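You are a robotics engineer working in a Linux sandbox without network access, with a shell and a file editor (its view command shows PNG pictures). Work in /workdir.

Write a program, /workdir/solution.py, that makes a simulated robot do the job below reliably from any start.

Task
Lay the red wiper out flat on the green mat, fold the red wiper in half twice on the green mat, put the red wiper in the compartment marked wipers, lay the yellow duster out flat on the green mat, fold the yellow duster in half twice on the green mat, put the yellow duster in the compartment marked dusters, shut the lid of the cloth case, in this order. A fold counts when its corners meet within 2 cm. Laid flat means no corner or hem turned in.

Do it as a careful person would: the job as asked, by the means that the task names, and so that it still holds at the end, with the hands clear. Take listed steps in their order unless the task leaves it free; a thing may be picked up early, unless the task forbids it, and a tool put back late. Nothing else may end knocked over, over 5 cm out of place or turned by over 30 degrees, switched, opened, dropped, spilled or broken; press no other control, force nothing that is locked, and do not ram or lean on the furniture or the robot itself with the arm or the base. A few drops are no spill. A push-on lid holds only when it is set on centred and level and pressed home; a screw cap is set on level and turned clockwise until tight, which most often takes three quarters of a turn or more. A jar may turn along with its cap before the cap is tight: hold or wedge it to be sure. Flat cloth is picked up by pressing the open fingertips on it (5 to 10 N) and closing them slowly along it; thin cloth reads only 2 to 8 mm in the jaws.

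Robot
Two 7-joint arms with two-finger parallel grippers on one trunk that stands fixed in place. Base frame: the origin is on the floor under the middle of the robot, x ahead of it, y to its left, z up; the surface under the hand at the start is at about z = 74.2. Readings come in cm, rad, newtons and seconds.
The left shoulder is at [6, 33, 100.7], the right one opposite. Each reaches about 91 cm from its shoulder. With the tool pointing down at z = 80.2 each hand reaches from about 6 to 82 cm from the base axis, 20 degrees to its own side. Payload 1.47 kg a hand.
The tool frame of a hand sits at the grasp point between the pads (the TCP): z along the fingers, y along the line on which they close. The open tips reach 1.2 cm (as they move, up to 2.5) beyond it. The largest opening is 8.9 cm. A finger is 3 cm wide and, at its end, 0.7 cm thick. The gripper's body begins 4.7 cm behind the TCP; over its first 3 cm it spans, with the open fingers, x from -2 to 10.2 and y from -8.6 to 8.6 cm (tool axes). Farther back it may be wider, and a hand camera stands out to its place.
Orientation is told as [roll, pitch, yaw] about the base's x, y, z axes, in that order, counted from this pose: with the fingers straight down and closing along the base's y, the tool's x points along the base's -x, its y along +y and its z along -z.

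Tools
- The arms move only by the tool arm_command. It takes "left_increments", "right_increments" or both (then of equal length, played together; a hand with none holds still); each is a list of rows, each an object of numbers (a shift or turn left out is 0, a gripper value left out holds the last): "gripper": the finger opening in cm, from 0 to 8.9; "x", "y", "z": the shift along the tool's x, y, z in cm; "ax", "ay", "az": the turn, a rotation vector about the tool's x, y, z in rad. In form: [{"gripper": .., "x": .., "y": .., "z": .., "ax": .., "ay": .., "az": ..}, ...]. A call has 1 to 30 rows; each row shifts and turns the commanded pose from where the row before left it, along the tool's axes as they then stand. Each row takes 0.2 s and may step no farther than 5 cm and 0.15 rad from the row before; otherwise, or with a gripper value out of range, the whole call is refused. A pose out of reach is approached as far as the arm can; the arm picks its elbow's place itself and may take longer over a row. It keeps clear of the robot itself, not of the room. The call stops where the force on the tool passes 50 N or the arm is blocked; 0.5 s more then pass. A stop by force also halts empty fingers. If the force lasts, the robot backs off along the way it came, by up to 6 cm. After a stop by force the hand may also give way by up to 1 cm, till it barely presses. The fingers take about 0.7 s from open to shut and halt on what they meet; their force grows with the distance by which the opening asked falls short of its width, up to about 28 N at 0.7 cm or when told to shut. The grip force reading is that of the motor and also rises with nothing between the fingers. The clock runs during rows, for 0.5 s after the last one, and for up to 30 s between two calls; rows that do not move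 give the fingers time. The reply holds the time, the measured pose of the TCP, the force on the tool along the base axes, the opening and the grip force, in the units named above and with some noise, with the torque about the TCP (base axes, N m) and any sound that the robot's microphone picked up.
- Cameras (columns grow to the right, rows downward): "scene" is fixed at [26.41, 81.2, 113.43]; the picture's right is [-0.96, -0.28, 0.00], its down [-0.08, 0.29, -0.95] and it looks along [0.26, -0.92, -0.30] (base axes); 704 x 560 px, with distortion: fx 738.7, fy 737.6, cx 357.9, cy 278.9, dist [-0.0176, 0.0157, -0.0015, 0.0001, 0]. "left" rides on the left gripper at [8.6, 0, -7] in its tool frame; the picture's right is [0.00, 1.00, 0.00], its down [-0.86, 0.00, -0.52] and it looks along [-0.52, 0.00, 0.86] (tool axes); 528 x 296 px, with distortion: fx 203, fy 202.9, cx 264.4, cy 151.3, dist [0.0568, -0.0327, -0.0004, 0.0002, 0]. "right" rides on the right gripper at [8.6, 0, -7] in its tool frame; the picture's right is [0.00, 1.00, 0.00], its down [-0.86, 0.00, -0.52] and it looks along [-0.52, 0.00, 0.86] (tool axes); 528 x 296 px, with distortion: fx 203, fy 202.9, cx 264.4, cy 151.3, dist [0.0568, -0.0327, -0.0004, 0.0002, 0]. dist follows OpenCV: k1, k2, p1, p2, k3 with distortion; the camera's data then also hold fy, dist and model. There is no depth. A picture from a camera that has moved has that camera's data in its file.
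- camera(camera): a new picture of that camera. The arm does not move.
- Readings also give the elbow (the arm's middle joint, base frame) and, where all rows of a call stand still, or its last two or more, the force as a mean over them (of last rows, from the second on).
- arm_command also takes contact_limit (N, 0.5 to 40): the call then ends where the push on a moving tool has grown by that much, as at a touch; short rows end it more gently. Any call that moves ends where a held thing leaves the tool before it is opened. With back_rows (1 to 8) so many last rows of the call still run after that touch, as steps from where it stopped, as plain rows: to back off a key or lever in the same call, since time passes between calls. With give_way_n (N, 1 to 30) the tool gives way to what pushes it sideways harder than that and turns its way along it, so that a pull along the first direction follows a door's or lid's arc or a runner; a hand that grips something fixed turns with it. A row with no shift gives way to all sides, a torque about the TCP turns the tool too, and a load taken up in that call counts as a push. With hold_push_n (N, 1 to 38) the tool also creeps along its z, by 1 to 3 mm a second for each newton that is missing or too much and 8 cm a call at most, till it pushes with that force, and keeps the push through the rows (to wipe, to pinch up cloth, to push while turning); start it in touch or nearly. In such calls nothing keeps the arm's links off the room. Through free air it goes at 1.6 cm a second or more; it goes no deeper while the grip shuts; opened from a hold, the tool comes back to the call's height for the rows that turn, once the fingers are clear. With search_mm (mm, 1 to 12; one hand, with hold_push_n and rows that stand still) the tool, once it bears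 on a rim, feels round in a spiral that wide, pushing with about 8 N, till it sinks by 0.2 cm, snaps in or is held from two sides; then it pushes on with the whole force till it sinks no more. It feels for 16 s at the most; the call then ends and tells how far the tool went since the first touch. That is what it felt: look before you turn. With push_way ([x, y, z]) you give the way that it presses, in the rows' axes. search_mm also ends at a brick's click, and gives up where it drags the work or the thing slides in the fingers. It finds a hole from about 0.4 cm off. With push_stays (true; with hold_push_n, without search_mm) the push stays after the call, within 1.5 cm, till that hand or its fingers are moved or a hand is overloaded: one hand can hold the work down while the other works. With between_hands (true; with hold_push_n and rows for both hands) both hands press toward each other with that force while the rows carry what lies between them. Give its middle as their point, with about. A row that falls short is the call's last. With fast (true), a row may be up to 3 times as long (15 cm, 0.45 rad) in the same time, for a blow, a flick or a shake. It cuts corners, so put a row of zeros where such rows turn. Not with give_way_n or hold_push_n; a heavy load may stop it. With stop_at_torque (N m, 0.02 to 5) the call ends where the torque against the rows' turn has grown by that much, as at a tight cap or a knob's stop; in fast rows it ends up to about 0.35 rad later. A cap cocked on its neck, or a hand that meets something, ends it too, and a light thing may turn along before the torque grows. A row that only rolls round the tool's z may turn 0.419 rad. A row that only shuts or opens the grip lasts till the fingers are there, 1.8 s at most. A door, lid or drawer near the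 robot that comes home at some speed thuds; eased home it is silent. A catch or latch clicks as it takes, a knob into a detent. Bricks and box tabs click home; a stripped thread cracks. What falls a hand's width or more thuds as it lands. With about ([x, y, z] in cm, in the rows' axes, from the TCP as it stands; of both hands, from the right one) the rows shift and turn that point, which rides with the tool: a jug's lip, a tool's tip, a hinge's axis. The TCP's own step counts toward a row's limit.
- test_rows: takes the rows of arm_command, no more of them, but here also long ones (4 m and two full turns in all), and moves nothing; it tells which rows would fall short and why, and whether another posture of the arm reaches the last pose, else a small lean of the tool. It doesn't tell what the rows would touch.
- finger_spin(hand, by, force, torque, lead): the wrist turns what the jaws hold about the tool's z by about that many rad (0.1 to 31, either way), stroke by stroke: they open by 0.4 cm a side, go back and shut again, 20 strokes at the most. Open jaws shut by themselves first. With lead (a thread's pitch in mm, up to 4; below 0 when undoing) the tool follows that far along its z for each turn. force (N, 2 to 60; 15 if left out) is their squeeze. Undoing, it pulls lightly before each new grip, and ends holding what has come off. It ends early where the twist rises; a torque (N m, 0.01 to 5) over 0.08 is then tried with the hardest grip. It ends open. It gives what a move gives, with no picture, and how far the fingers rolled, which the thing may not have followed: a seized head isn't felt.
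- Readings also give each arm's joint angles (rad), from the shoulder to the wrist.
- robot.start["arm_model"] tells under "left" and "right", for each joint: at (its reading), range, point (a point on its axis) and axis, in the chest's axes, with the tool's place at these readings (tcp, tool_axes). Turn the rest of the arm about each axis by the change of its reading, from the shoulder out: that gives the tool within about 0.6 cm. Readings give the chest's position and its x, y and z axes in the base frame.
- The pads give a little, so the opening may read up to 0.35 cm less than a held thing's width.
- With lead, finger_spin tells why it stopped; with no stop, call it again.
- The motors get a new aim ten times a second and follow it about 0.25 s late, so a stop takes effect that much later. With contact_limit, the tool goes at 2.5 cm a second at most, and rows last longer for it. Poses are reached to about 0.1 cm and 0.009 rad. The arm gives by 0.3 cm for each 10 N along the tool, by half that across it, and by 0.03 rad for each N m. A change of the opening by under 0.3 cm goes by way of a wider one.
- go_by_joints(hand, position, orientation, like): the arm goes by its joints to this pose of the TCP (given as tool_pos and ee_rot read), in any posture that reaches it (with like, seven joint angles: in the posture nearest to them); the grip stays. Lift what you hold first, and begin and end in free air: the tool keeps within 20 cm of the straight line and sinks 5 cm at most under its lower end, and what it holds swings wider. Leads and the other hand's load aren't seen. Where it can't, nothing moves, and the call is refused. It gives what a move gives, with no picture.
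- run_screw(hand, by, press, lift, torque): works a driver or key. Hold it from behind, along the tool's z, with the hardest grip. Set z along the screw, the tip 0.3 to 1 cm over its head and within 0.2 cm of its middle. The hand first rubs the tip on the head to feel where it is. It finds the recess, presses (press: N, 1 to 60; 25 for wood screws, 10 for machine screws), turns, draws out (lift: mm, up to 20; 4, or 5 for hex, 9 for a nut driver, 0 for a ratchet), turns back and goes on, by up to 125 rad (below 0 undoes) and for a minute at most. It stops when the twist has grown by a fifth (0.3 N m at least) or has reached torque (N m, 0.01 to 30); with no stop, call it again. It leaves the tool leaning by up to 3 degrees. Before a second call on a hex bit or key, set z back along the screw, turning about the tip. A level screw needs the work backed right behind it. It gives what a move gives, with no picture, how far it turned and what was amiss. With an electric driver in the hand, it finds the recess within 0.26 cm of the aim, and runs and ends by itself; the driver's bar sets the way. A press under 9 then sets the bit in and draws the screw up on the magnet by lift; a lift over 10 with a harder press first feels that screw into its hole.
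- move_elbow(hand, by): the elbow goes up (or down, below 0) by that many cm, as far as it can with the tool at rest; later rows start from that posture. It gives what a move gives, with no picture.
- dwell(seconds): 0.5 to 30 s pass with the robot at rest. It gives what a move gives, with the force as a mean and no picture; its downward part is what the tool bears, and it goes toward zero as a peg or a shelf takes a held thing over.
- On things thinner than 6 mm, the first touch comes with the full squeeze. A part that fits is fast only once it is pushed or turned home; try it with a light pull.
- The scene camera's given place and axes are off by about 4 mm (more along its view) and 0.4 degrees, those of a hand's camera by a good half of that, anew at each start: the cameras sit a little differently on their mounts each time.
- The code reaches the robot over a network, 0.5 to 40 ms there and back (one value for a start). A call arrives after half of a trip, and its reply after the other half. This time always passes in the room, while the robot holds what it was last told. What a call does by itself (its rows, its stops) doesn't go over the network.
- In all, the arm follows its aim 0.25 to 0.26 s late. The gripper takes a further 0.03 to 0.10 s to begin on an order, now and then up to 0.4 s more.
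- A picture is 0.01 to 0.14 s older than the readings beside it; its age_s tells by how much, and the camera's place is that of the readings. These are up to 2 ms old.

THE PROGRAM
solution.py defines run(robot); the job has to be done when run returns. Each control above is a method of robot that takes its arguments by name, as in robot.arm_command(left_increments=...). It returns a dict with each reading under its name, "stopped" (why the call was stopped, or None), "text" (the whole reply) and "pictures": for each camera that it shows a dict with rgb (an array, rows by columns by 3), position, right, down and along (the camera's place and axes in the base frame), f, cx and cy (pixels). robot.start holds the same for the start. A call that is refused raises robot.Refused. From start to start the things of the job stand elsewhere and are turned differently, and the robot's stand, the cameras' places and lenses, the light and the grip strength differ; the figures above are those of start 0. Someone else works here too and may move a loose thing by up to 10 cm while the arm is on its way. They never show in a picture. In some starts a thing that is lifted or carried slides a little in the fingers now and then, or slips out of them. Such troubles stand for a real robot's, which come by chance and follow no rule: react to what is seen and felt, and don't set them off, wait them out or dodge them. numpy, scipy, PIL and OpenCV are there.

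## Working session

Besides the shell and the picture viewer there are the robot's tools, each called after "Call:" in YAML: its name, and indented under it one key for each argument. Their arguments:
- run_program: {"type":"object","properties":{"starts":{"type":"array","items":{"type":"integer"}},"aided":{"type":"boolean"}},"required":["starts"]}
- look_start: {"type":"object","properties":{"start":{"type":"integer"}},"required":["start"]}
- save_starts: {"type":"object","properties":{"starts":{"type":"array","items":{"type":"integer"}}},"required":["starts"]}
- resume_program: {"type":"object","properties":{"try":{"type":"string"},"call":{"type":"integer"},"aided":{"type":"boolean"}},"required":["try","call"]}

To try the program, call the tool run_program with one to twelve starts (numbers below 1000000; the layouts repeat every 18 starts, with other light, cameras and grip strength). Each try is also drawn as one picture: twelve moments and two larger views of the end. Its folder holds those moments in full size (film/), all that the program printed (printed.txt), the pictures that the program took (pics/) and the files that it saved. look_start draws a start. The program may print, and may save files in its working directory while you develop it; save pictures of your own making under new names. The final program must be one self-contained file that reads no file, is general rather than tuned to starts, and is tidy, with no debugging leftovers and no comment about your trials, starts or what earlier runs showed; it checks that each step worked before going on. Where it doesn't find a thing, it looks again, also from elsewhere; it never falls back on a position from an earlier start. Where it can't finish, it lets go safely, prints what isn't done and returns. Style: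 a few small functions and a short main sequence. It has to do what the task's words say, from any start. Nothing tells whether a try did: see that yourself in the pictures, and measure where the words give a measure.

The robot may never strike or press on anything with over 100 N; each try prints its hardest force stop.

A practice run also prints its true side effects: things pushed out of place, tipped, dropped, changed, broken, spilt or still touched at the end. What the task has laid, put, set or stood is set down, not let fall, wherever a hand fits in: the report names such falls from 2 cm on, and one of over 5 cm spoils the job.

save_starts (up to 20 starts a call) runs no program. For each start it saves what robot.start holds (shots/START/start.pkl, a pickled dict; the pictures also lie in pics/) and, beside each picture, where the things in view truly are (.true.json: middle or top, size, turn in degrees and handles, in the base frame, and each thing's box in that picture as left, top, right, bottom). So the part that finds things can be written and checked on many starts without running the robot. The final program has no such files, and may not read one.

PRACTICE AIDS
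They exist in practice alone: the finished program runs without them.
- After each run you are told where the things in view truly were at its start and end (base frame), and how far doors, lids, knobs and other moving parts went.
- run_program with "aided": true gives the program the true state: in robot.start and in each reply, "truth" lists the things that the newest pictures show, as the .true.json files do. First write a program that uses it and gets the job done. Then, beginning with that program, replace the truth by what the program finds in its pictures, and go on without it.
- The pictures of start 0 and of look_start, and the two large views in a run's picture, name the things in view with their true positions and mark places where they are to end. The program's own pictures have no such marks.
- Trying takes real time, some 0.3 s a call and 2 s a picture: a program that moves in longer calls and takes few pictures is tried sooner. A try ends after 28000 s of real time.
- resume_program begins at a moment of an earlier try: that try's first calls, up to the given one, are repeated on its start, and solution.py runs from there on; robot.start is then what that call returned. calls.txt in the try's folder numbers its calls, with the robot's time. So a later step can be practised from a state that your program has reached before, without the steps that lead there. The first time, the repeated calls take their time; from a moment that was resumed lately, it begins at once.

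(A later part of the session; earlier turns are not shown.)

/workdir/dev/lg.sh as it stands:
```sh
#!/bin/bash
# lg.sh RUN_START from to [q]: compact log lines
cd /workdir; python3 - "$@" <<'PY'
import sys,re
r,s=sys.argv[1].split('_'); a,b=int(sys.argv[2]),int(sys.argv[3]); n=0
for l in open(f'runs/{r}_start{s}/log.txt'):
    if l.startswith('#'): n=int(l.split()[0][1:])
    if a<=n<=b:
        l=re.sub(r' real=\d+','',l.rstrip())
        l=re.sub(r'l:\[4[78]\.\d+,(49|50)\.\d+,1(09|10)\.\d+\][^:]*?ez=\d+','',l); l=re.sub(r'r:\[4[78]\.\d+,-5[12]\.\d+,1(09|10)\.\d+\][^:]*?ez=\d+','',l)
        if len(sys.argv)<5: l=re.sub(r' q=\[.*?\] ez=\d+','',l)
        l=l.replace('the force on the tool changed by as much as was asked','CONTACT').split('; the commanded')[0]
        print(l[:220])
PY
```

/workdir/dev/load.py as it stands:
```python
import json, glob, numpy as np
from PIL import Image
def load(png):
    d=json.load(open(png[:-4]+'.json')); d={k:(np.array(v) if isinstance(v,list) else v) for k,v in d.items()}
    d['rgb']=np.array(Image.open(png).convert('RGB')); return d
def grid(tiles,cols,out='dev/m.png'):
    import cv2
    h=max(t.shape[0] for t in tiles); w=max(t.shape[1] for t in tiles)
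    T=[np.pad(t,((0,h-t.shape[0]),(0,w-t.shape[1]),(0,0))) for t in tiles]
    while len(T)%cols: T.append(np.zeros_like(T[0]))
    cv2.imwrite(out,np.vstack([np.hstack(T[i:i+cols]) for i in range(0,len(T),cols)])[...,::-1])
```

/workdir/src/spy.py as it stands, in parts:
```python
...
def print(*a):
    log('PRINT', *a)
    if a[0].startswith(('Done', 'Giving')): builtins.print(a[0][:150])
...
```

View /workdir/dev/m1.png

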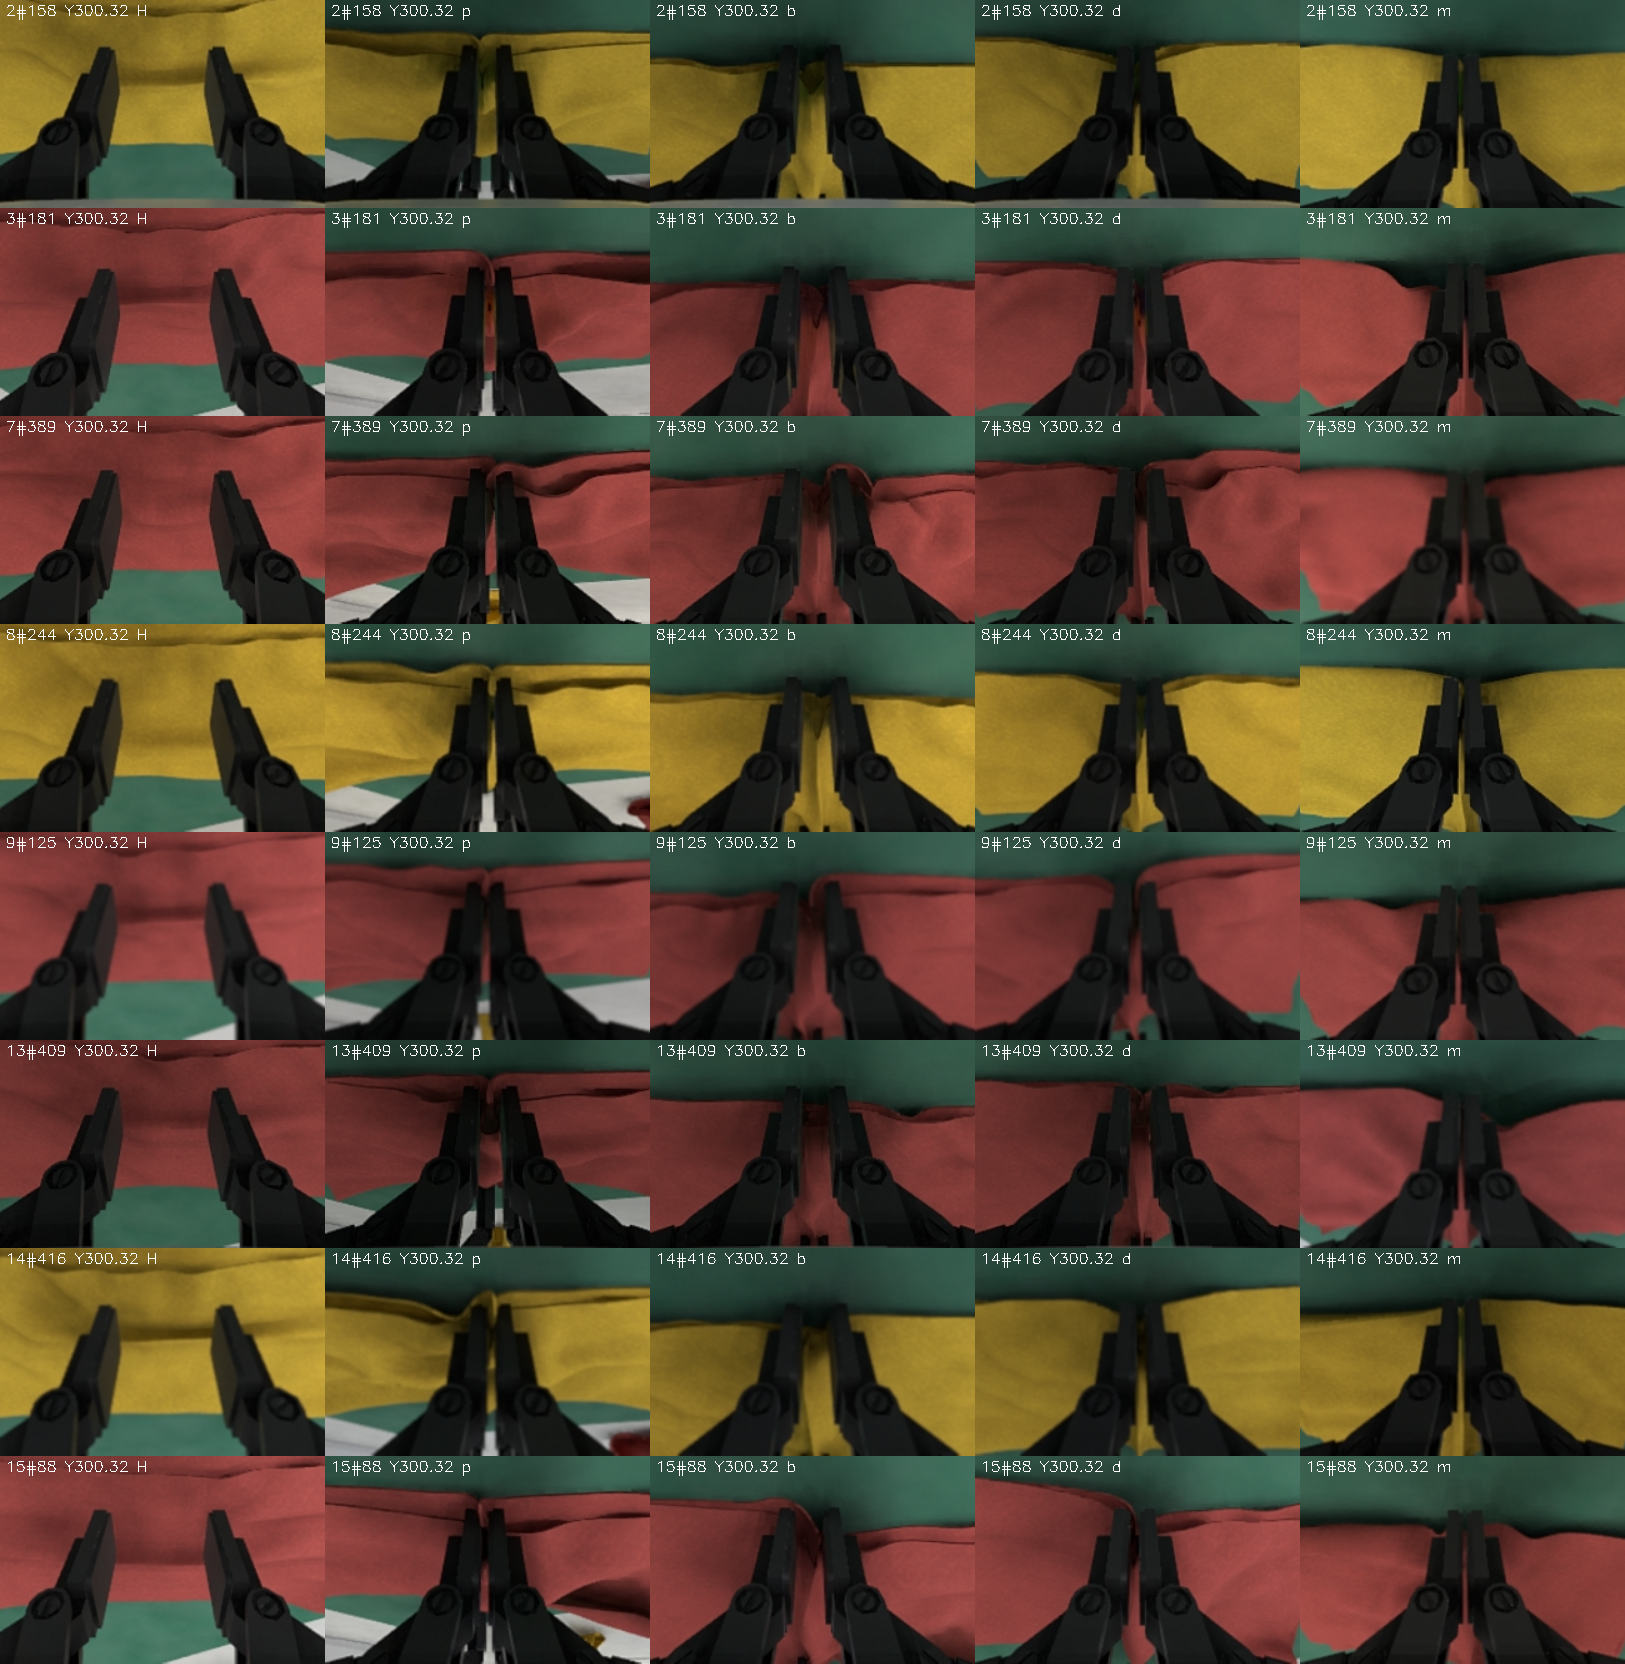

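View /workdir/dev/m.png

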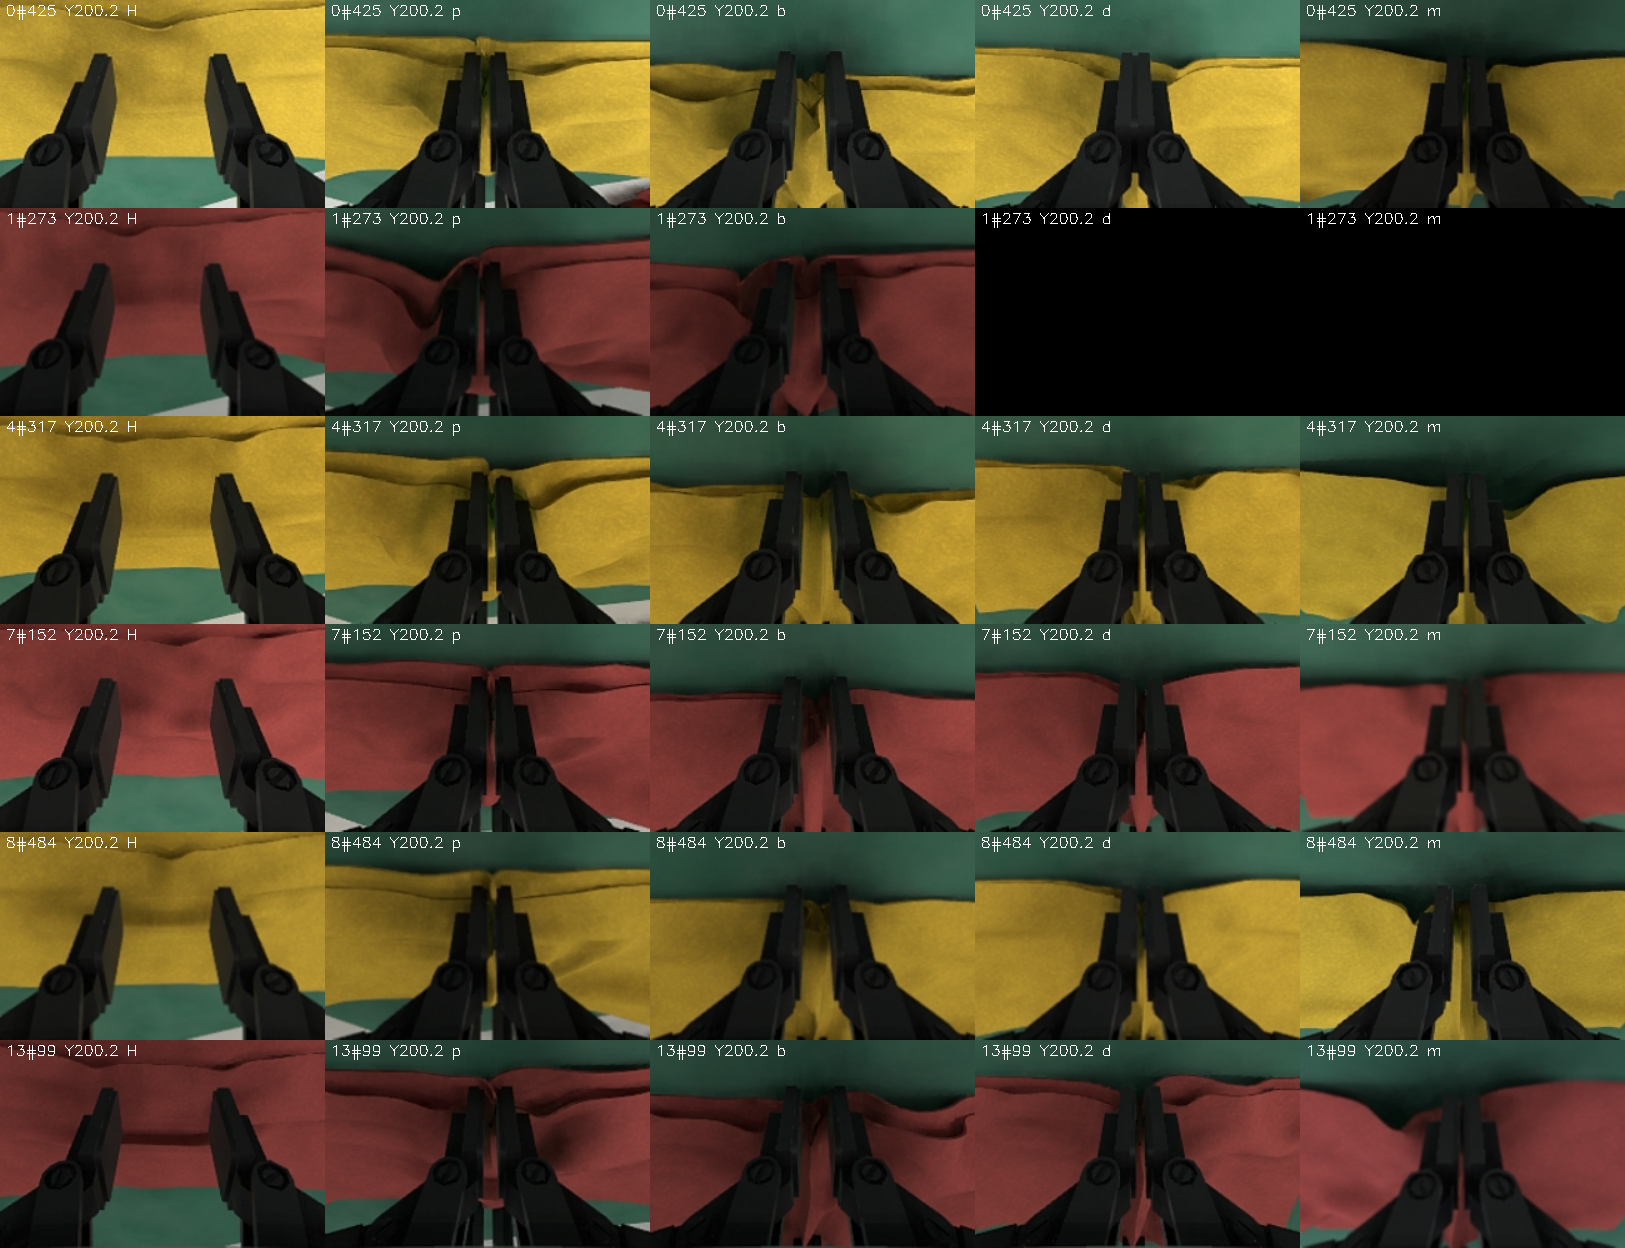

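```bash
cd /workdir; python3 dev/cy.py 029 P 0#495 2#356 7#389 14#416; for s in 0 1 2 3 4 7 8 9 13 14 15; do echo "== $s"; grep -E "stopped|PRINT|FAILED|REFUSED" runs/029_start$s/log.txt | grep -v "changed by as much" | sed 's/ q=\[[^]]*\] ez=[0-9]*//g' | cut -c1-230; done
```

```text
== 0
#16 t=39.3 real=44  r:[58.86,-49.13,80.85] f=[-0.8,-0.4,1.1] w=0.0 stopped in row 30 (right hand): the held thing left the tool; the commanded pose is now the measured one
PRINT move_case: a move was stopped (stopped in row 30 (right hand): the held thing left the tool; the commanded pose is now the measured one); trying again
PRINT laying out the yellow cloth: the cloth offers no second hold; going on
FAILED a hand has no cloth
FAILED the packet does not lie within its compartment
== 1
PRINT laying out the red cloth: the cloth offers no second hold; going on
PRINT laying out the red cloth: the cloth offers no second hold; going on
#311 t=676.9 real=2059  l:[53.18,2.47,78.5] f=[-0.2,0.1,0.4] w=0.01 r:[46.6,-10.23,78.64] f=[0.5,-0.2,1.2] w=0.21 stopped in row 3 (left hand): the held thing left the tool; the commanded pose is now the measured one
FAILED a move was stopped (stopped in row 3 (left hand): the held thing left the tool; the commanded pose is now the measured one)
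PRINT laying out the red cloth: the cloth offers no second hold; going on
PRINT laying out the red cloth: the cloth offers no second hold; going on
== 2
PRINT laying out the yellow cloth: the cloth offers no second hold; going on
FAILED a hand has no cloth
FAILED the packet's corners do not meet
== 3
PRINT laying out the red cloth: the cloth offers no second hold; going on
PRINT laying out the red cloth: the cloth offers no second hold; going on
PRINT laying out the red cloth: the cloth offers no second hold; going on
FAILED the packet's corners do not meet
== 4
PRINT laying out the yellow cloth: the cloth offers no second hold; going on
PRINT laying out the yellow cloth: the cloth offers no second hold; going on
FAILED the packet's corners do not meet
#433 t=972.9 real=3046  l:[54.9,7.19,76.86] f=[-0.7,-0.2,1.2] w=3.42 r:[53.58,-17.31,76.84] f=[0.2,0.3,-0.6] w=3.5 stopped in row 6 (right hand): the held thing left the tool; the commanded pose is now the measured one
FAILED a move was stopped (stopped in row 6 (right hand): the held thing left the tool; the commanded pose is now the measured one)
== 7
PRINT laying out the red cloth: the cloth offers no second hold; going on
PRINT laying out the red cloth: a hand has no cloth; going on
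PRINT laying out the red cloth: the cloth offers no second hold; going on
FAILED a hand has no cloth
== 8
PRINT laying out the yellow cloth: the cloth offers no second hold; going on
FAILED the right arm fell short
#450 t=971.6 real=2768  l:[53.7,2.04,81.87] f=[-1.0,5.4,-0.8] w=2.5 r:[49.13,-7.32,85.05] f=[0.8,-2.9,12.2] w=2.44 stopped in row 3 (left hand): the held thing left the tool; the commanded pose is now the measured one
#451 t=973.2 real=2769  l:[51.75,4.47,83.56] f=[-1.2,0.4,-5.3] w=2.5 stopped in row 5 (left hand): the arm was blocked (hand on the other arm); the commanded pose is now the measu
#453 t=975.9 real=2772  l:[52.79,3.28,94.11] f=[1.8,-1.1,-3.7] w=2.5 stopped in row 7 (left hand): the arm was blocked (hand on the other arm); the commanded pose is now the measu
FAILED the left arm fell short
== 9
PRINT laying out the red cloth: the cloth offers no second hold; going on
#515 t=1146.2 real=2949  l:[55.26,3.22,76.82] f=[-1.2,0.5,1.7] w=3.52 r:[55.57,-21.92,76.84] f=[-0.4,-0.2,-0.1] w=3.54 stopped in row 6 (right hand): the held thing left the tool; the commanded pose is now the measured one
FAILED a move was stopped (stopped in row 6 (right hand): the held thing left the tool; the commanded pose is now the measured one)
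== 13
PRINT laying out the red cloth: the cloth offers no second hold; going on
PRINT laying out the red cloth: the cloth offers no second hold; going on
PRINT laying out the red cloth: the cloth offers no second hold; going on
PRINT laying out the red cloth: the cloth offers no second hold; going on
FAILED a hand has no cloth
FAILED the packet's corners do not meet
== 14
PRINT laying out the yellow cloth: the cloth offers no second hold; going on
== 15
FAILED the packet's corners do not meet
PRINT laying out the red cloth: the cloth offers no second hold; going on
PRINT laying out the red cloth: the cloth offers no second hold; going on
#211 t=471.2 real=1366  l:[70.66,1.93,78.62] f=[0.9,-0.6,-1.2] w=0.22 r:[53.01,-10.79,78.81] f=[0.8,0.8,-0.9] w=0.29 stopped in row 3 (left hand): the force on the tool passed its limit at 50 N (the readings are from after the 
PRINT laying out the red cloth: a move was stopped (stopped in row 3 (left hand): the force on the tool passed its limit at 50 N (the readings are from after the stop); the commanded pose is now the measured one); going on
PRINT laying out the red cloth: the cloth offers no second hold; going on
PRINT laying out the red cloth: the cloth offers no second hold; going on
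#379 t=863.2 real=2727  l:[34.42,-13.7,79.02] f=[0.3,-0.1,-1.4] w=0.02 stopped in row 3 (left hand): the held thing left the tool; the commanded pose is now the measured one
PRINT laying out the red cloth: a move was stopped (stopped in row 3 (left hand): the held thing left the tool; the commanded pose is now the measured one); going on
```

View /workdir/dev/m.png

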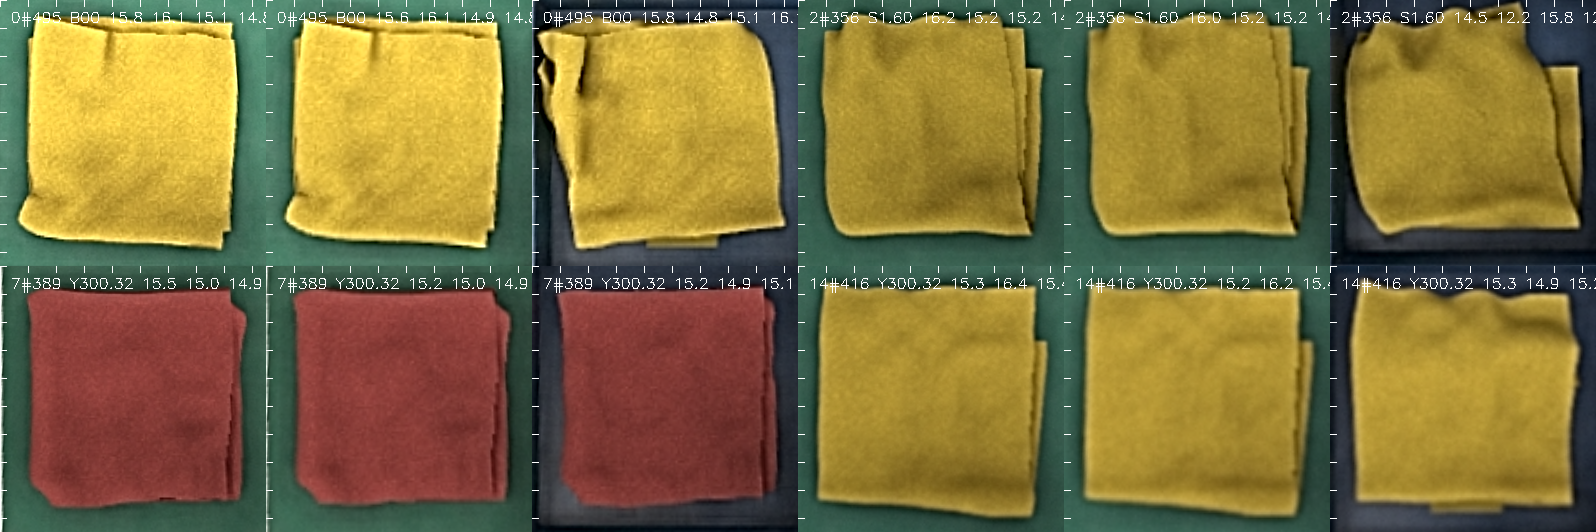

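```bash
cd /workdir; dev/lg.sh 029_8 436 458 q | cut -c1-330; echo; dev/lg.sh 029_15 204 214 q | cut -c1-330
```

```text
#436 pic pics/489_right.png [48.04, -8.29, 80.49, 1.11, 0.0, 0.0] 4.42
HEMS 0.7 2.08
#437 t=946.3  l:[53.54,1.51,80.94] f=[0.8,0.6,-0.8] w=4.32 q=[0.7,0.5,-0.1,1.8,0.1,0.8,1.7] ez=124 r:[47.19,-10.54,80.6] f=[0.0,0.4,-0.1] w=4.42 q=[-0.2,0.3,0.7,2.2,-0.3,0.7,2.8] ez=127
#438 t=947.3  l:[53.13,1.7,78.72] f=[-0.3,0.6,0.5] w=4.35 q=[0.7,0.6,-0.1,1.8,0.1,0.8,1.7] ez=123 r:[46.85,-10.59,78.52] f=[-0.1,0.2,0.9] w=4.42 q=[-0.2,0.4,0.7,2.2,-0.4,0.6,2.8] ez=126
#439 t=948.5  l:[53.19,1.55,77.09] f=[0.5,0.1,0.2] w=4.32 q=[0.7,0.6,-0.1,1.8,0.1,0.7,1.6] ez=122 r:[46.99,-10.58,77.15] f=[-0.7,-0.2,-0.2] w=4.42 q=[-0.2,0.4,0.6,2.2,-0.4,0.6,2.8] ez=126
#440 t=957.2  l:[53.38,1.45,76.91] f=[-0.6,1.3,8.4] w=0.83 q=[0.7,0.6,-0.1,1.8,0.1,0.7,1.6] ez=122 r:[47.18,-10.42,76.82] f=[-0.6,-0.1,7.0] w=0.33 q=[-0.1,0.4,0.6,2.2,-0.4,0.6,2.9] ez=126
#441 t=957.9  l:[53.38,1.45,76.91] f=[-0.9,0.2,9.0] w=0.83 q=[0.7,0.6,-0.1,1.8,0.1,0.7,1.6] ez=122 r:[47.18,-10.42,76.82] f=[-0.6,0.6,6.4] w=0.33 q=[-0.1,0.4,0.6,2.2,-0.4,0.6,2.9] ez=126
LOWER 2.08 0.33
SNAP p
#442 pic pics/495_right.png [47.18, -10.42, 76.82, 1.1, 0.01, 0.0] 0.33
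#443 t=959.5  r:[46.96,-10.64,77.02] f=[1.1,2.6,0.1] w=0.28 q=[-0.1,0.4,0.6,2.2,-0.4,0.6,2.8] ez=126
#444 t=960.5  r:[46.82,-10.71,76.96] f=[0.2,0.8,-0.1] w=2.44 q=[-0.1,0.4,0.6,2.2,-0.4,0.6,2.8] ez=126
#445 t=962.6  r:[48.24,-8.12,81.22] f=[-0.3,0.3,-0.3] w=2.44 q=[-0.1,0.4,0.7,2.1,-0.3,0.7,2.8] ez=126
SNAP a
#446 pic pics/499_right.png [48.24, -8.12, 81.22, 1.1, -0.0, 0.0] 2.44
#447 t=963.9  r:[48.7,-7.79,80.12] f=[-5.2,-4.5,25.8] w=2.44 q=[-0.1,0.4,0.7,2.2,-0.4,0.6,2.8] ez=126
FAILED the right arm fell short
#448 t=964.6  l:[53.38,1.43,76.89] f=[1.1,-0.4,7.8] w=0.83 q=[0.7,0.6,-0.1,1.8,0.1,0.7,1.7] ez=122
#449 t=970.6  l:[53.41,1.51,76.73] f=[3.1,0.3,-0.1] w=2.71 q=[0.7,0.6,-0.1,1.8,0.1,0.7,1.7] ez=122 r:[48.66,-7.81,79.94] f=[-6.0,-4.1,22.4] w=2.44 q=[-0.1,0.4,0.7,2.2,-0.4,0.6,2.8] ez=126
#450 t=971.6  l:[53.7,2.04,81.87] f=[-1.0,5.4,-0.8] w=2.5 q=[0.7,0.5,-0.1,1.8,0.0,0.8,1.7] ez=123 r:[49.13,-7.32,85.05] f=[0.8,-2.9,12.2] w=2.44 q=[-0.1,0.3,0.7,2.1,-0.2,0.7,2.7] ez=128 stopped in row 3 (left hand): the 
#451 t=973.2  l:[51.75,4.47,83.56] f=[-1.2,0.4,-5.3] w=2.5 q=[0.7,0.6,-0.1,1.6,-0.0,1.2,1.7] ez=122 stopped in row 5 (left hand): the arm was blocked (hand on the other arm)
#452 t=974.1  r:[49.5,-6.8,94.15] f=[0.2,-0.2,0.2] w=2.44 q=[-0.2,0.1,0.7,2.1,-0.0,0.9,2.6] ez=130  right hand out of reach, approached as far as the arm can: row 2 (row 2: the arm would meet the other arm; short by 0.4 
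#453 t=975.9  l:[52.79,3.28,94.11] f=[1.8,-1.1,-3.7] w=2.5 q=[0.7,0.5,-0.1,1.4,-0.1,1.5,1.8] ez=124 stopped in row 7 (left hand): the arm was blocked (hand on the other arm)
#454 t=976.6  r:[50.61,-5.77,98.14] f=[-2.1,-2.1,-2.5] w=2.44 q=[-0.2,0.0,0.7,2.0,0.1,0.9,2.5] ez=130  right hand out of reach, approached as far as the arm can: row 1 (row 1: the arm would meet the other arm; short by 2
>> lay_flat
#455 t=977.3  l:[52.71,3.34,97.24] f=[2.4,2.7,-5.2] w=2.5 q=[0.7,0.5,-0.1,1.3,-0.1,1.5,1.8] ez=124 r:[50.73,-5.61,99.41] f=[-4.2,-2.6,5.4] w=2.44 q=[-0.2,0.0,0.7,2.0,0.1,0.9,2.5] ez=130  right hand out of reach, approach
FAILED the left arm fell short
#456 t=978.1  l:[52.66,3.35,97.26] f=[4.0,2.7,-5.2] w=2.5 q=[0.7,0.5,-0.1,1.3,-0.1,1.5,1.8] ez=124 r:[50.74,-5.64,99.4] f=[-2.7,-1.0,5.3] w=2.44 q=[-0.2,0.0,0.7,2.0,0.1,0.9,2.5] ez=130
#457 t=979.8  l:[55.3,15.3,108.41] f=[-0.3,-0.7,-0.1] w=2.5 q=[0.5,0.4,-0.2,1.2,-0.1,1.7,1.5] ez=126 r:[48.27,-17.87,107.74] f=[-0.4,-0.8,-0.4] w=2.44 q=[-0.3,-0.3,0.5,2.0,0.3,1.2,2.1] ez=130
#458 t=982.9  

#204 t=458.3  r:[49.3,-9.66,108.77] f=[0.4,-0.2,0.0] w=8.88 q=[-1.3,0.5,2.1,2.0,-0.7,1.2,1.0] ez=128
#205 pic pics/246_right.png [49.3, -9.66, 108.77, 3.14, 0.35, -0.0] 8.88
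== find_cloth area=400 whole=True mid=[62.24, -7.94] short=16.1/23.6 size=[25.48, 13.17, 23.62, 6.19] blunt=2 flaw=23.56 skew=6.83
#206 t=462.9  l:[69.27,3.47,82.86] f=[1.5,0.6,-0.9] w=4.41 q=[0.4,1.0,0.0,0.9,-0.0,1.2,1.1] ez=112 r:[51.92,-9.0,83.02] f=[0.3,0.3,-0.7] w=4.36 q=[-0.6,0.7,1.2,2.0,-0.8,1.0,0.4] ez=121
#207 t=464.2  l:[69.38,3.63,78.62] f=[-0.1,0.5,0.0] w=4.41 q=[0.4,1.0,0.0,1.0,-0.0,1.1,1.0] ez=111 r:[51.81,-8.96,78.41] f=[-0.1,-0.6,0.5] w=4.36 q=[-0.5,0.8,1.1,2.0,-0.9,1.0,0.5] ez=119
#208 t=465.5  l:[69.33,3.63,76.95] f=[0.1,0.2,0.8] w=4.41 q=[0.4,1.1,0.0,1.0,-0.0,1.1,1.1] ez=110 r:[51.9,-9.07,77.01] f=[-0.2,0.5,0.2] w=4.36 q=[-0.5,0.8,1.1,2.0,-0.9,0.9,0.5] ez=119
#209 t=469.1  l:[70.7,1.97,76.92] f=[-3.3,3.7,8.1] w=0.83 q=[0.4,1.2,0.0,0.7,-0.0,1.2,1.1] ez=106 r:[52.85,-10.28,76.85] f=[-3.8,5.6,8.7] w=0.29 q=[-0.5,0.8,1.1,2.0,-0.9,0.9,0.4] ez=118
#210 t=469.8  l:[70.7,1.97,76.92] f=[-2.5,2.7,8.7] w=0.83 q=[0.4,1.2,0.0,0.7,-0.0,1.2,1.1] ez=106 r:[52.85,-10.27,76.85] f=[-3.8,4.7,7.8] w=0.29 q=[-0.5,0.8,1.1,2.0,-0.9,0.9,0.4] ez=118
#211 t=471.2  l:[70.66,1.93,78.62] f=[0.9,-0.6,-1.2] w=0.22 q=[0.4,1.1,0.0,0.8,-0.0,1.2,1.1] ez=108 r:[53.01,-10.79,78.81] f=[0.8,0.8,-0.9] w=0.29 q=[-0.5,0.8,1.1,2.0,-0.9,1.0,0.4] ez=119 stopped in row 3 (left hand): th
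PRINT laying out the red cloth: a move was stopped (stopped in row 3 (left hand): the force on the tool passed its limit at 50 N (the readings are from after the stop)
#212 t=472.0  l:[70.66,1.95,78.45] f=[-0.4,-0.7,0.7] w=0.22 q=[0.4,1.1,0.0,0.9,-0.0,1.1,1.1] ez=109 r:[53.05,-10.76,78.58] f=[0.3,0.2,-0.4] w=0.29 q=[-0.5,0.8,1.1,2.0,-0.9,1.0,0.4] ez=119
#213 t=472.9  l:[70.66,1.96,78.45] f=[-0.4,0.4,0.1] w=2.48 q=[0.4,1.1,0.0,0.9,-0.0,1.1,1.1] ez=109 r:[53.04,-10.76,78.58] f=[1.1,0.4,0.0] w=2.51 q=[-0.5,0.8,1.1,2.0,-0.9,1.0,0.4] ez=119
#214 t=475.4  l:[75.64,5.55,108.21] f=[0.5,0.3,0.5] w=2.48 q=[0.4,0.6,0.0,1.0,-0.0,1.0,1.0] ez=121 r:[47.92,-14.37,108.3] f=[0.3,-0.8,0.4] w=2.51 q=[-1.1,0.5,1.9,1.8,-0.5,1.5,0.2] ez=127
```

```bash
cd /workdir; for s in 0 1 2 3 4 7 8 9 13 14 15; do awk '/^VARIANT/{v=$3} /^LOWER/{print v, $0, prev} {prev=$0}' runs/029_start$s/log.txt | sed -E 's/ q=\[[^]]*\] ez=[0-9]*//g; s/#[0-9]* t=[0-9.]* real=[0-9]*//'; done | sort | cut -c1-170; grep -h HEMS runs/029_start*/log.txt | tr '\n' ';' | sed 's/HEMS//g'
```

```text
'B', LOWER 1.9 0.3   l:[53.87,3.74,76.88] f=[-4.5,2.9,8.9] w=0.73 r:[48.09,-9.46,76.83] f=[-1.2,0.5,8.1] w=0.3 
'B', LOWER 1.9 0.34   l:[53.17,1.32,76.86] f=[-1.6,1.7,9.9] w=0.81 r:[46.92,-10.99,76.81] f=[-1.6,0.2,8.0] w=0.34 
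'B', LOWER 2.05 0.27   l:[59.45,-3.9,76.89] f=[-3.7,0.8,9.4] w=0.19 r:[51.92,-15.74,76.81] f=[-1.1,0.0,8.1] w=0.27 
'B', LOWER 2.1 0.0   l:[48.77,12.21,76.89] f=[-3.3,0.9,9.0] w=0.52 r:[44.99,-1.14,76.82] f=[-2.4,-0.8,8.3] w=0.0 
'B', LOWER 2.13 0.23   l:[53.26,1.8,76.89] f=[1.7,-0.7,7.6] w=0.8 r:[46.85,-10.39,76.87] f=[-2.7,0.3,8.4] w=0.23 
'B', LOWER 2.15 0.01   l:[52.34,3.77,76.91] f=[-2.9,0.6,8.2] w=0.88 r:[46.75,-8.49,76.81] f=[1.2,-0.6,10.1] w=0.01 
'B', LOWER 2.28 0.01   l:[58.16,3.94,76.88] f=[-0.9,0.8,9.4] w=0.89 r:[52.16,-8.3,76.81] f=[1.4,-1.4,8.1] w=0.01 
'S', LOWER 1.93 0.29   l:[48.81,12.14,76.85] f=[-0.7,-1.2,7.0] w=0.59 r:[45.38,-1.13,76.83] f=[0.0,0.5,8.4] w=0.29 
'S', LOWER 2.08 0.33   l:[53.38,1.45,76.91] f=[-0.9,0.2,9.0] w=0.83 r:[47.18,-10.42,76.82] f=[-0.6,0.6,6.4] w=0.33 
'S', LOWER 2.1 0.41   l:[59.85,-3.95,76.91] f=[-0.6,-0.3,8.1] w=0.76 r:[51.87,-15.82,76.84] f=[-3.7,1.8,7.4] w=0.41 
'S', LOWER 2.11 0.21   l:[49.85,-3.22,76.93] f=[0.6,0.5,8.4] w=0.8 r:[43.16,-15.16,76.89] f=[-1.3,1.8,7.5] w=0.21 
'S', LOWER 2.3 0.51   l:[54.19,2.01,76.88] f=[-0.8,0.0,8.3] w=0.84 r:[48.34,-10.19,76.88] f=[1.3,0.8,8.5] w=0.51 
'S', LOWER 2.45 0.26   l:[59.35,-3.03,76.87] f=[0.2,0.2,8.4] w=0.8 r:[51.4,-14.3,76.82] f=[-1.9,1.1,8.5] w=0.26 
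'Y2', LOWER 1.95 0.31   l:[52.34,3.81,76.89] f=[1.4,0.1,8.4] w=0.86 r:[47.15,-7.29,77.06] f=[-2.0,-1.5,9.4] w=0.31 
'Y2', LOWER 2.05 0.33   l:[54.0,1.59,76.91] f=[-3.0,1.4,8.3] w=0.72 r:[48.99,-9.6,77.05] f=[1.5,-0.9,7.0] w=0.33 
'Y2', LOWER 2.17 0.37   l:[53.56,1.63,76.88] f=[0.5,-0.9,8.2] w=0.83 r:[47.83,-9.39,77.07] f=[-1.3,1.8,8.4] w=0.37 
'Y2', LOWER 2.2 0.31   l:[53.43,2.43,76.86] f=[-0.6,1.1,10.1] w=0.8 r:[47.86,-8.68,77.03] f=[1.7,-0.2,9.7] w=0.31 
'Y2', LOWER 2.2 0.41   l:[59.63,-3.72,76.9] f=[-4.6,2.0,9.0] w=0.71 r:[53.43,-14.21,77.06] f=[0.9,-0.9,9.3] w=0.41 
'Y2', LOWER 2.4 0.59   l:[58.29,3.89,76.87] f=[0.4,-0.7,7.3] w=0.64 r:[53.39,-6.69,77.07] f=[1.0,-0.9,8.9] w=0.59 
'Y3', LOWER 1.83 0.32   l:[53.84,3.74,76.89] f=[-3.1,1.1,8.3] w=0.74 r:[48.86,-7.5,77.18] f=[-1.0,0.6,8.6] w=0.32 
'Y3', LOWER 1.85 0.43   l:[52.29,4.12,76.89] f=[-2.3,0.4,9.9] w=0.73 r:[47.58,-7.42,77.12] f=[3.8,-2.6,8.6] w=0.43 
'Y3', LOWER 1.9 0.27   l:[59.01,-3.46,76.9] f=[-1.0,0.5,7.0] w=0.86 r:[52.21,-13.63,77.16] f=[-2.6,1.3,10.1] w=0.27 
'Y3', LOWER 1.9 0.32   l:[53.3,1.71,76.88] f=[-3.5,2.0,9.3] w=0.84 r:[47.96,-9.28,77.18] f=[-2.6,1.0,8.2] w=0.32 
'Y3', LOWER 1.9 0.41   l:[49.9,-3.23,76.89] f=[0.3,1.0,8.7] w=0.83 r:[43.81,-14.26,77.18] f=[1.7,-0.5,4.2] w=0.41 
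'Y3', LOWER 2.0 0.87   l:[48.84,12.05,76.89] f=[-2.7,-0.1,8.4] w=0.76 r:[45.44,0.05,77.16] f=[-4.0,0.3,8.7] w=0.87 
'Y3', LOWER 2.13 1.05   l:[57.83,3.82,76.88] f=[-0.8,0.4,8.0] w=0.68 r:[53.02,-7.54,77.16] f=[2.9,-2.2,8.5] w=1.05 
'Y3', LOWER 2.5 0.3   l:[52.77,-2.69,76.86] f=[-3.1,1.9,9.3] w=0.38 r:[46.62,-13.44,77.17] f=[2.1,-0.2,10.1] w=0.3 
 -0.05 0.0; 0.05 2.1; 0.2 0.0; 0.5 2.2; 0.05 0.0; 0.3 2.05; -0.0 0.0; 0.05 2.2; -0.03 0.0; 0.1 2.13; -0.0 0.0; 0.7 1.55; 0.75 2.4; 0.15 0.0; 0.35 2.28; 0.1 0.0; 0.4 2.13; 0.15 0.0; 0.45 1.9; 0.15 0.0; 0.75 1.83; -0.05 0.0; -0.05 2.5; 0.1 0.0; 0.5 2.1; 0.1 0.0; 0.55 2.0; -0.05 0.0; 0.65 1.55; 0.65 1.93; -0.0 0.0; 0.5 1.9; -0.05 0.0; 0.5 2.11; 0.05 0.0; 0.25 2.3; -0.0 0.0; 0.45 2.05; -0.0 0.0; 0.45 1.95; -0.0 0.0; 0.2 2.15; 0.1 0.0; 0.25 1.85; 0.1 0.0; 0.55 1.9; 0.1 0.0; 0.6 1.9; 0.05 0.0; 0.75 1.45; 0.7 2.08; 0.1 0.0; 0.27 2.17; 0.05 0.0; 0.45 1.9; 0.05 0.0; 0.05 2.45;
```

```bash
cd /workdir; python3 - <<'EOF'
import cv2,numpy as np
im=cv2.imread('start0/pics/000_scene.png'); print(im.shape)
cv2.imwrite('dev/m.png',cv2.resize(im[:330,100:600],None,fx=2.5,fy=2.5,interpolation=cv2.INTER_CUBIC))
EOF
```

```text
(560, 704, 3)
```

View /workdir/dev/m.png

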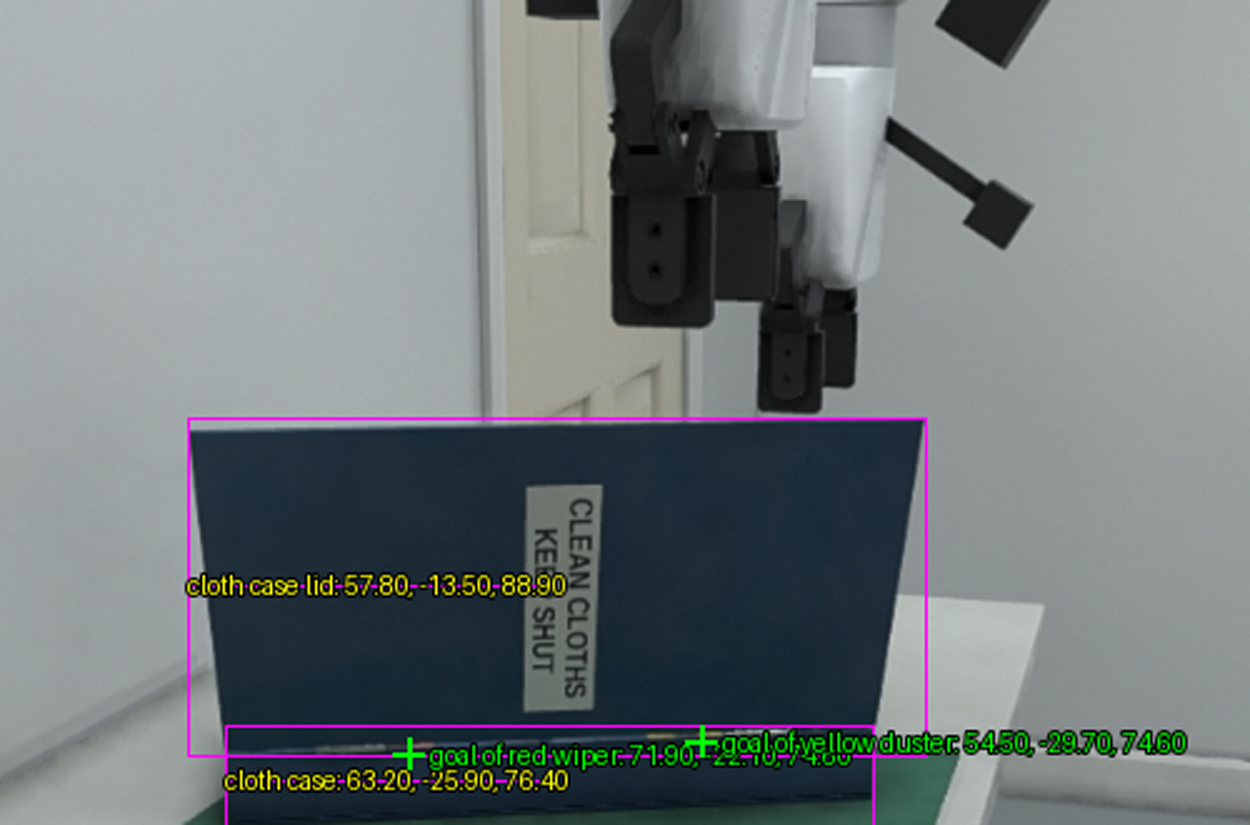

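```bash
cd /workdir; cat dev/cl.py | head -30; for s in 0 1 2 3 4 7 8 9 13 14 15; do echo -n "$s: "; awk '/^#[0-9]+ t=/{split($2,a,"=");t=a[2]} /^>> lay_flat/{printf " || L%d", t} /^>> (open_up|lay_out|drag|iron|fetch)/{printf " %s", substr($2,1,4)=="drag"?"d":substr($2,1,1)} /^>> fold_first/{printf " F%d", t} /no second hold/{printf "!"} /^== find_cloth/{split($3,a,"=");printf "(%s)", a[2]}' runs/029_start$s/log.txt; echo; done
```

```text
# cl.py COLS R SC spec...   spec = run_start:sel  sel = comma list of indices into find_cloth results, or step name (first find_cloth(s) after step), 'all'
import sys,re
sys.path.insert(0,'/workdir/dev'); exec(open('/workdir/dev/load.py').read()); exec(open('/workdir/src/a_core.py').read())
def top(f,c,z,R=10,sc=40,label='',sharp=1.2):
    v=View(load(f)); s=np.arange(R,-R,-1/sc)
    P=np.dstack([c[0]+s[:,None]+0*s[None],c[1]+s[None]+0*s[:,None],np.full((len(s),len(s)),z)])
    im=np.dstack([v.sample(v.camera['rgb'][...,i],P) for i in range(3)])
    g=im.mean(-1,keepdims=True); im=im+sharp*(g-cv2.GaussianBlur(g,(0,0),sc*.4)[...,None])
    im=np.uint8(np.clip(im,0,255)).copy()
    for k in range(0,int(2*R),2): cv2.line(im,(int(k*sc),0),(int(k*sc),6),(255,255,255));cv2.line(im,(0,int(k*sc)),(6,int(k*sc)),(255,255,255))
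    cv2.putText(im,label,(10,22),0,.5,(255,255,255))
    return im
def finds(run):
    out=[];step=''
    for l in open(f'/workdir/runs/{run}/log.txt'):
        m=re.match(r'#(\d+) pic (\S+)',l)
        if m: n,pic=m.groups()
        if l.startswith('>>'): step=l.split()[1]
        if l.startswith('== find_cloth'):
            m=re.search(r'mid=\[(.*?), (.*?)\].*flaw=(.*)',l); out.append((step,n,f'/workdir/runs/{run}/{pic}',(float(m.group(1)),float(m.group(2))),m.group(3)))
    return out
if __name__=='__main__':
    cols,R,sc=int(sys.argv[1]),float(sys.argv[2]),float(sys.argv[3]); tiles=[]
    for spec in sys.argv[4:]:
        run,sel=spec.split(':'); run=run.replace('_','_start'); F=finds(run)
        for k in sel.split(','):
            L=F if k=='all' else [F[int(k)]] if re.match(r'-?\d+$',k) else F[slice(*[int(x) if x else None for x in k.split('~')])] if '~' in k else [f for f in F if f[0]==k]
            for step,n,pic,c,flaw in L: tiles.append(top(pic,c,TABLE+(0.6 if R<13 else .3),R,sc,f'{run} #{n} {step} {flaw}'))
    grid(tiles,cols,'/workdir/dev/m.png')
0:  || L88(279) o!(288) o l(645) l(794) d(832) d(798) d(839) d(863) d(855) i(856) F324(447)(232) || L421(232) o l(666) l(800) d(861) d(859) d(860) i(862) l(805) d(877) d(884) i(883) l(845) d(865) d(843) d(870) i(873) l(809) d(873) d(881) i(882) l(833) d(877) i(879) F938(449) || L1033(390) l(805) d(877) F1086(449)(234)(232)(240)
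1:  || L66(215) o!(176) o l(293) o!(312) o l(332) o l(432) o l(475) l(704) l(765) d(828) d(831) d(833) d(832) d(839) d(840) l(775) d(853) F601(434) || L687(362) l(771) d(838) F746(428)(244) || L855(244) o!(223) o l(327) o!(320) o
2:  || L56(262) o!(190) o l(589) l(786) d(868) F218(449) || L296(413) l(807) d(870) F353(449)(222) || L459(220) o l(310) o l(443) l(473) l(708) d(773) d(822) d(866) d(869) d(861) l(799) d(869) F804(444)(240)(239)(236)
3:  || L65(261) o l(365) o l(426) l(698) d(817) d(814) l(733) d(831) d(827) d(840) d(835) d(844) d(839) d(848) F411(430)(220) || L518(221) o!(284) o!(255) o l(244) o!(256) o l(618) o l(443) l(595) l(753) d(836) i(841) F923(431)(259) || L1039(256) o l(526)
4:  || L59(276) o!(302) o l(429) l(781) d(859) F213(435)(232) || L329(241) o!(245) o l(241) o l(363) o l(398) l(587) o l(585) l(755) d(845) i i(849) F716(433)(275) || L828(284) o l(474) l(749) d(838) i(844) F963
7:  || L59(222) o!(228) o(223) o!(249) o l(349) o l(720) l(770) d(850) F332(433)(233) || L438(231) o l(365) o l(381) l(429) l(478) l(767) d(813) d(818) d(854) F730(423) || L804(395) l(830) d(849) i(850) F876(435)(223)(221)(224)
8:  || L68(236) o!(182) o l(586) l(765) d(849) d(846) d(859) F249(436)(219) || L349(227) o l(464) l(782) d(851) i(853) l(791) d(864) F531(442)(216) || L637(225) o l(431) l(774) d(845) i(843) l(766) d(850) i(851) l(792) d(859) F888(436) || L976 || L987(394) l(789) d(852) F1043(440)(222)
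9:  || L62(275) o!(272) o l(430) l(741) d(830) d(842) d(851) d(845) d(855) F279(435)(235) || L385(237) o l(431) l(780) d(801) d(814) d(833) d(815) l(725) d(814) d(827) d(827) l(728) d(797) d(809) d(828) d(826) d(841) d(828) d(843) d(844) l(775) d(840) d(832) d(825) l(789) d(823) d(847) d(849) i(849) l(779) d(836) d(848) d(846) d(858) l(791) d(846) F1137 || L1156(845) F1160(439)(234)
13:  || L66(256) o!(241) o l(514) l(773) d(845) F221(429)(212) || L335(209) o!(299) o l(323) o!(236) o!(275) o l(705) d(806) d(769) d(841) d(813) d(838) d(844) d(845) i(847) F717(431) || L793(398) l(444) l(445) l(800) d(849) F916(432)(281) || L1029(279) o l(510)
14:  || L63(288) o!(258) o l(311) o l(485) l(759) d(850) d(870) d(874) i(874) l(795) d(877) i(878) l(812) d(880) i(879) l(811) d(873) i(875) l(810) d(879) i(879) l(810) d(864) F646(449)(236) || L745(240) o l(399) l(569) l(770) d(865) i(870) F911(446)(243)(242)(230)
15:  || L60(271) o l(682) l(778) d(852) d(855) F200(435)(229) || L319(230) o!(268) o!(208) o l(400)(326) o l(262) o l(313) o l(321) o!(288) o!(277) o l(481) l(547) o(512) l(691) d(748) l(711) d(791) d(812) d(820) d(797)
```

```bash
cd /workdir; python3 dev/cl.py 5 18 9 029_14:8~23 029_0:14~19; cp dev/m.png dev/m1.png; grep "== find_cloth" runs/029_start14/log.txt | sed -n 9,24p | sed 's/.*area/area/; s/whole=True //; s/mid=[^]]*\]//'; python3 dev/cl.py 6 18 7.5 029_9:13~43
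```

```text
area=874  short=-0.2/0.6 size=[29.99, 29.6, 28.88, 29.55] blunt=1 flaw=0.60 skew=-0.34
area=795  short=3.5/-0.3 size=[26.96, 25.92, 29.9, 30.19] blunt=0 flaw=3.53 skew=0.49
area=877  short=0.2/0.0 size=[29.84, 29.36, 29.57, 29.63] blunt=1 flaw=0.16 skew=-0.80
area=878  short=-0.0/0.0 size=[29.88, 29.79, 29.52, 29.8] blunt=1 flaw=0.03 skew=-0.80
area=812  short=2.5/-0.3 size=[27.11, 26.98, 30.38, 29.97] blunt=1 flaw=2.51 skew=-0.29
area=880  short=0.1/0.0 size=[29.88, 29.35, 30.23, 29.82] blunt=1 flaw=0.15 skew=-0.84
area=879  short=0.1/0.1 size=[29.86, 29.45, 30.22, 29.76] blunt=1 flaw=0.07 skew=-0.86
area=811  short=2.5/-0.3 size=[26.97, 27.01, 30.1, 30.34] blunt=0 flaw=2.54 skew=-0.24
area=873  short=0.5/-0.1 size=[29.52, 29.41, 29.89, 29.97] blunt=1 flaw=0.46 skew=-0.07
area=875  short=0.5/-0.0 size=[29.51, 29.77, 29.84, 29.95] blunt=1 flaw=0.53 skew=-0.37
area=810  short=2.5/-0.2 size=[27.06, 27.0, 30.21, 30.05] blunt=1 flaw=2.51 skew=-0.41
area=879  short=0.2/-0.1 size=[29.83, 29.33, 30.27, 29.9] blunt=1 flaw=0.17 skew=-0.52
area=879  short=0.2/-0.1 size=[29.87, 29.43, 30.25, 29.94] blunt=1 flaw=0.16 skew=-0.44
area=810  short=2.5/-0.2 size=[27.0, 27.26, 30.11, 30.01] blunt=0 flaw=2.50 skew=-0.30
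area=864  short=0.7/0.3 size=[28.81, 29.78, 29.41, 30.31] blunt=0 flaw=0.68 skew=-1.11
area=449  short=-0.1/14.5 size=[15.11, 15.0, 30.34, 29.61] blunt=1 flaw=14.53 skew=-0.10
```

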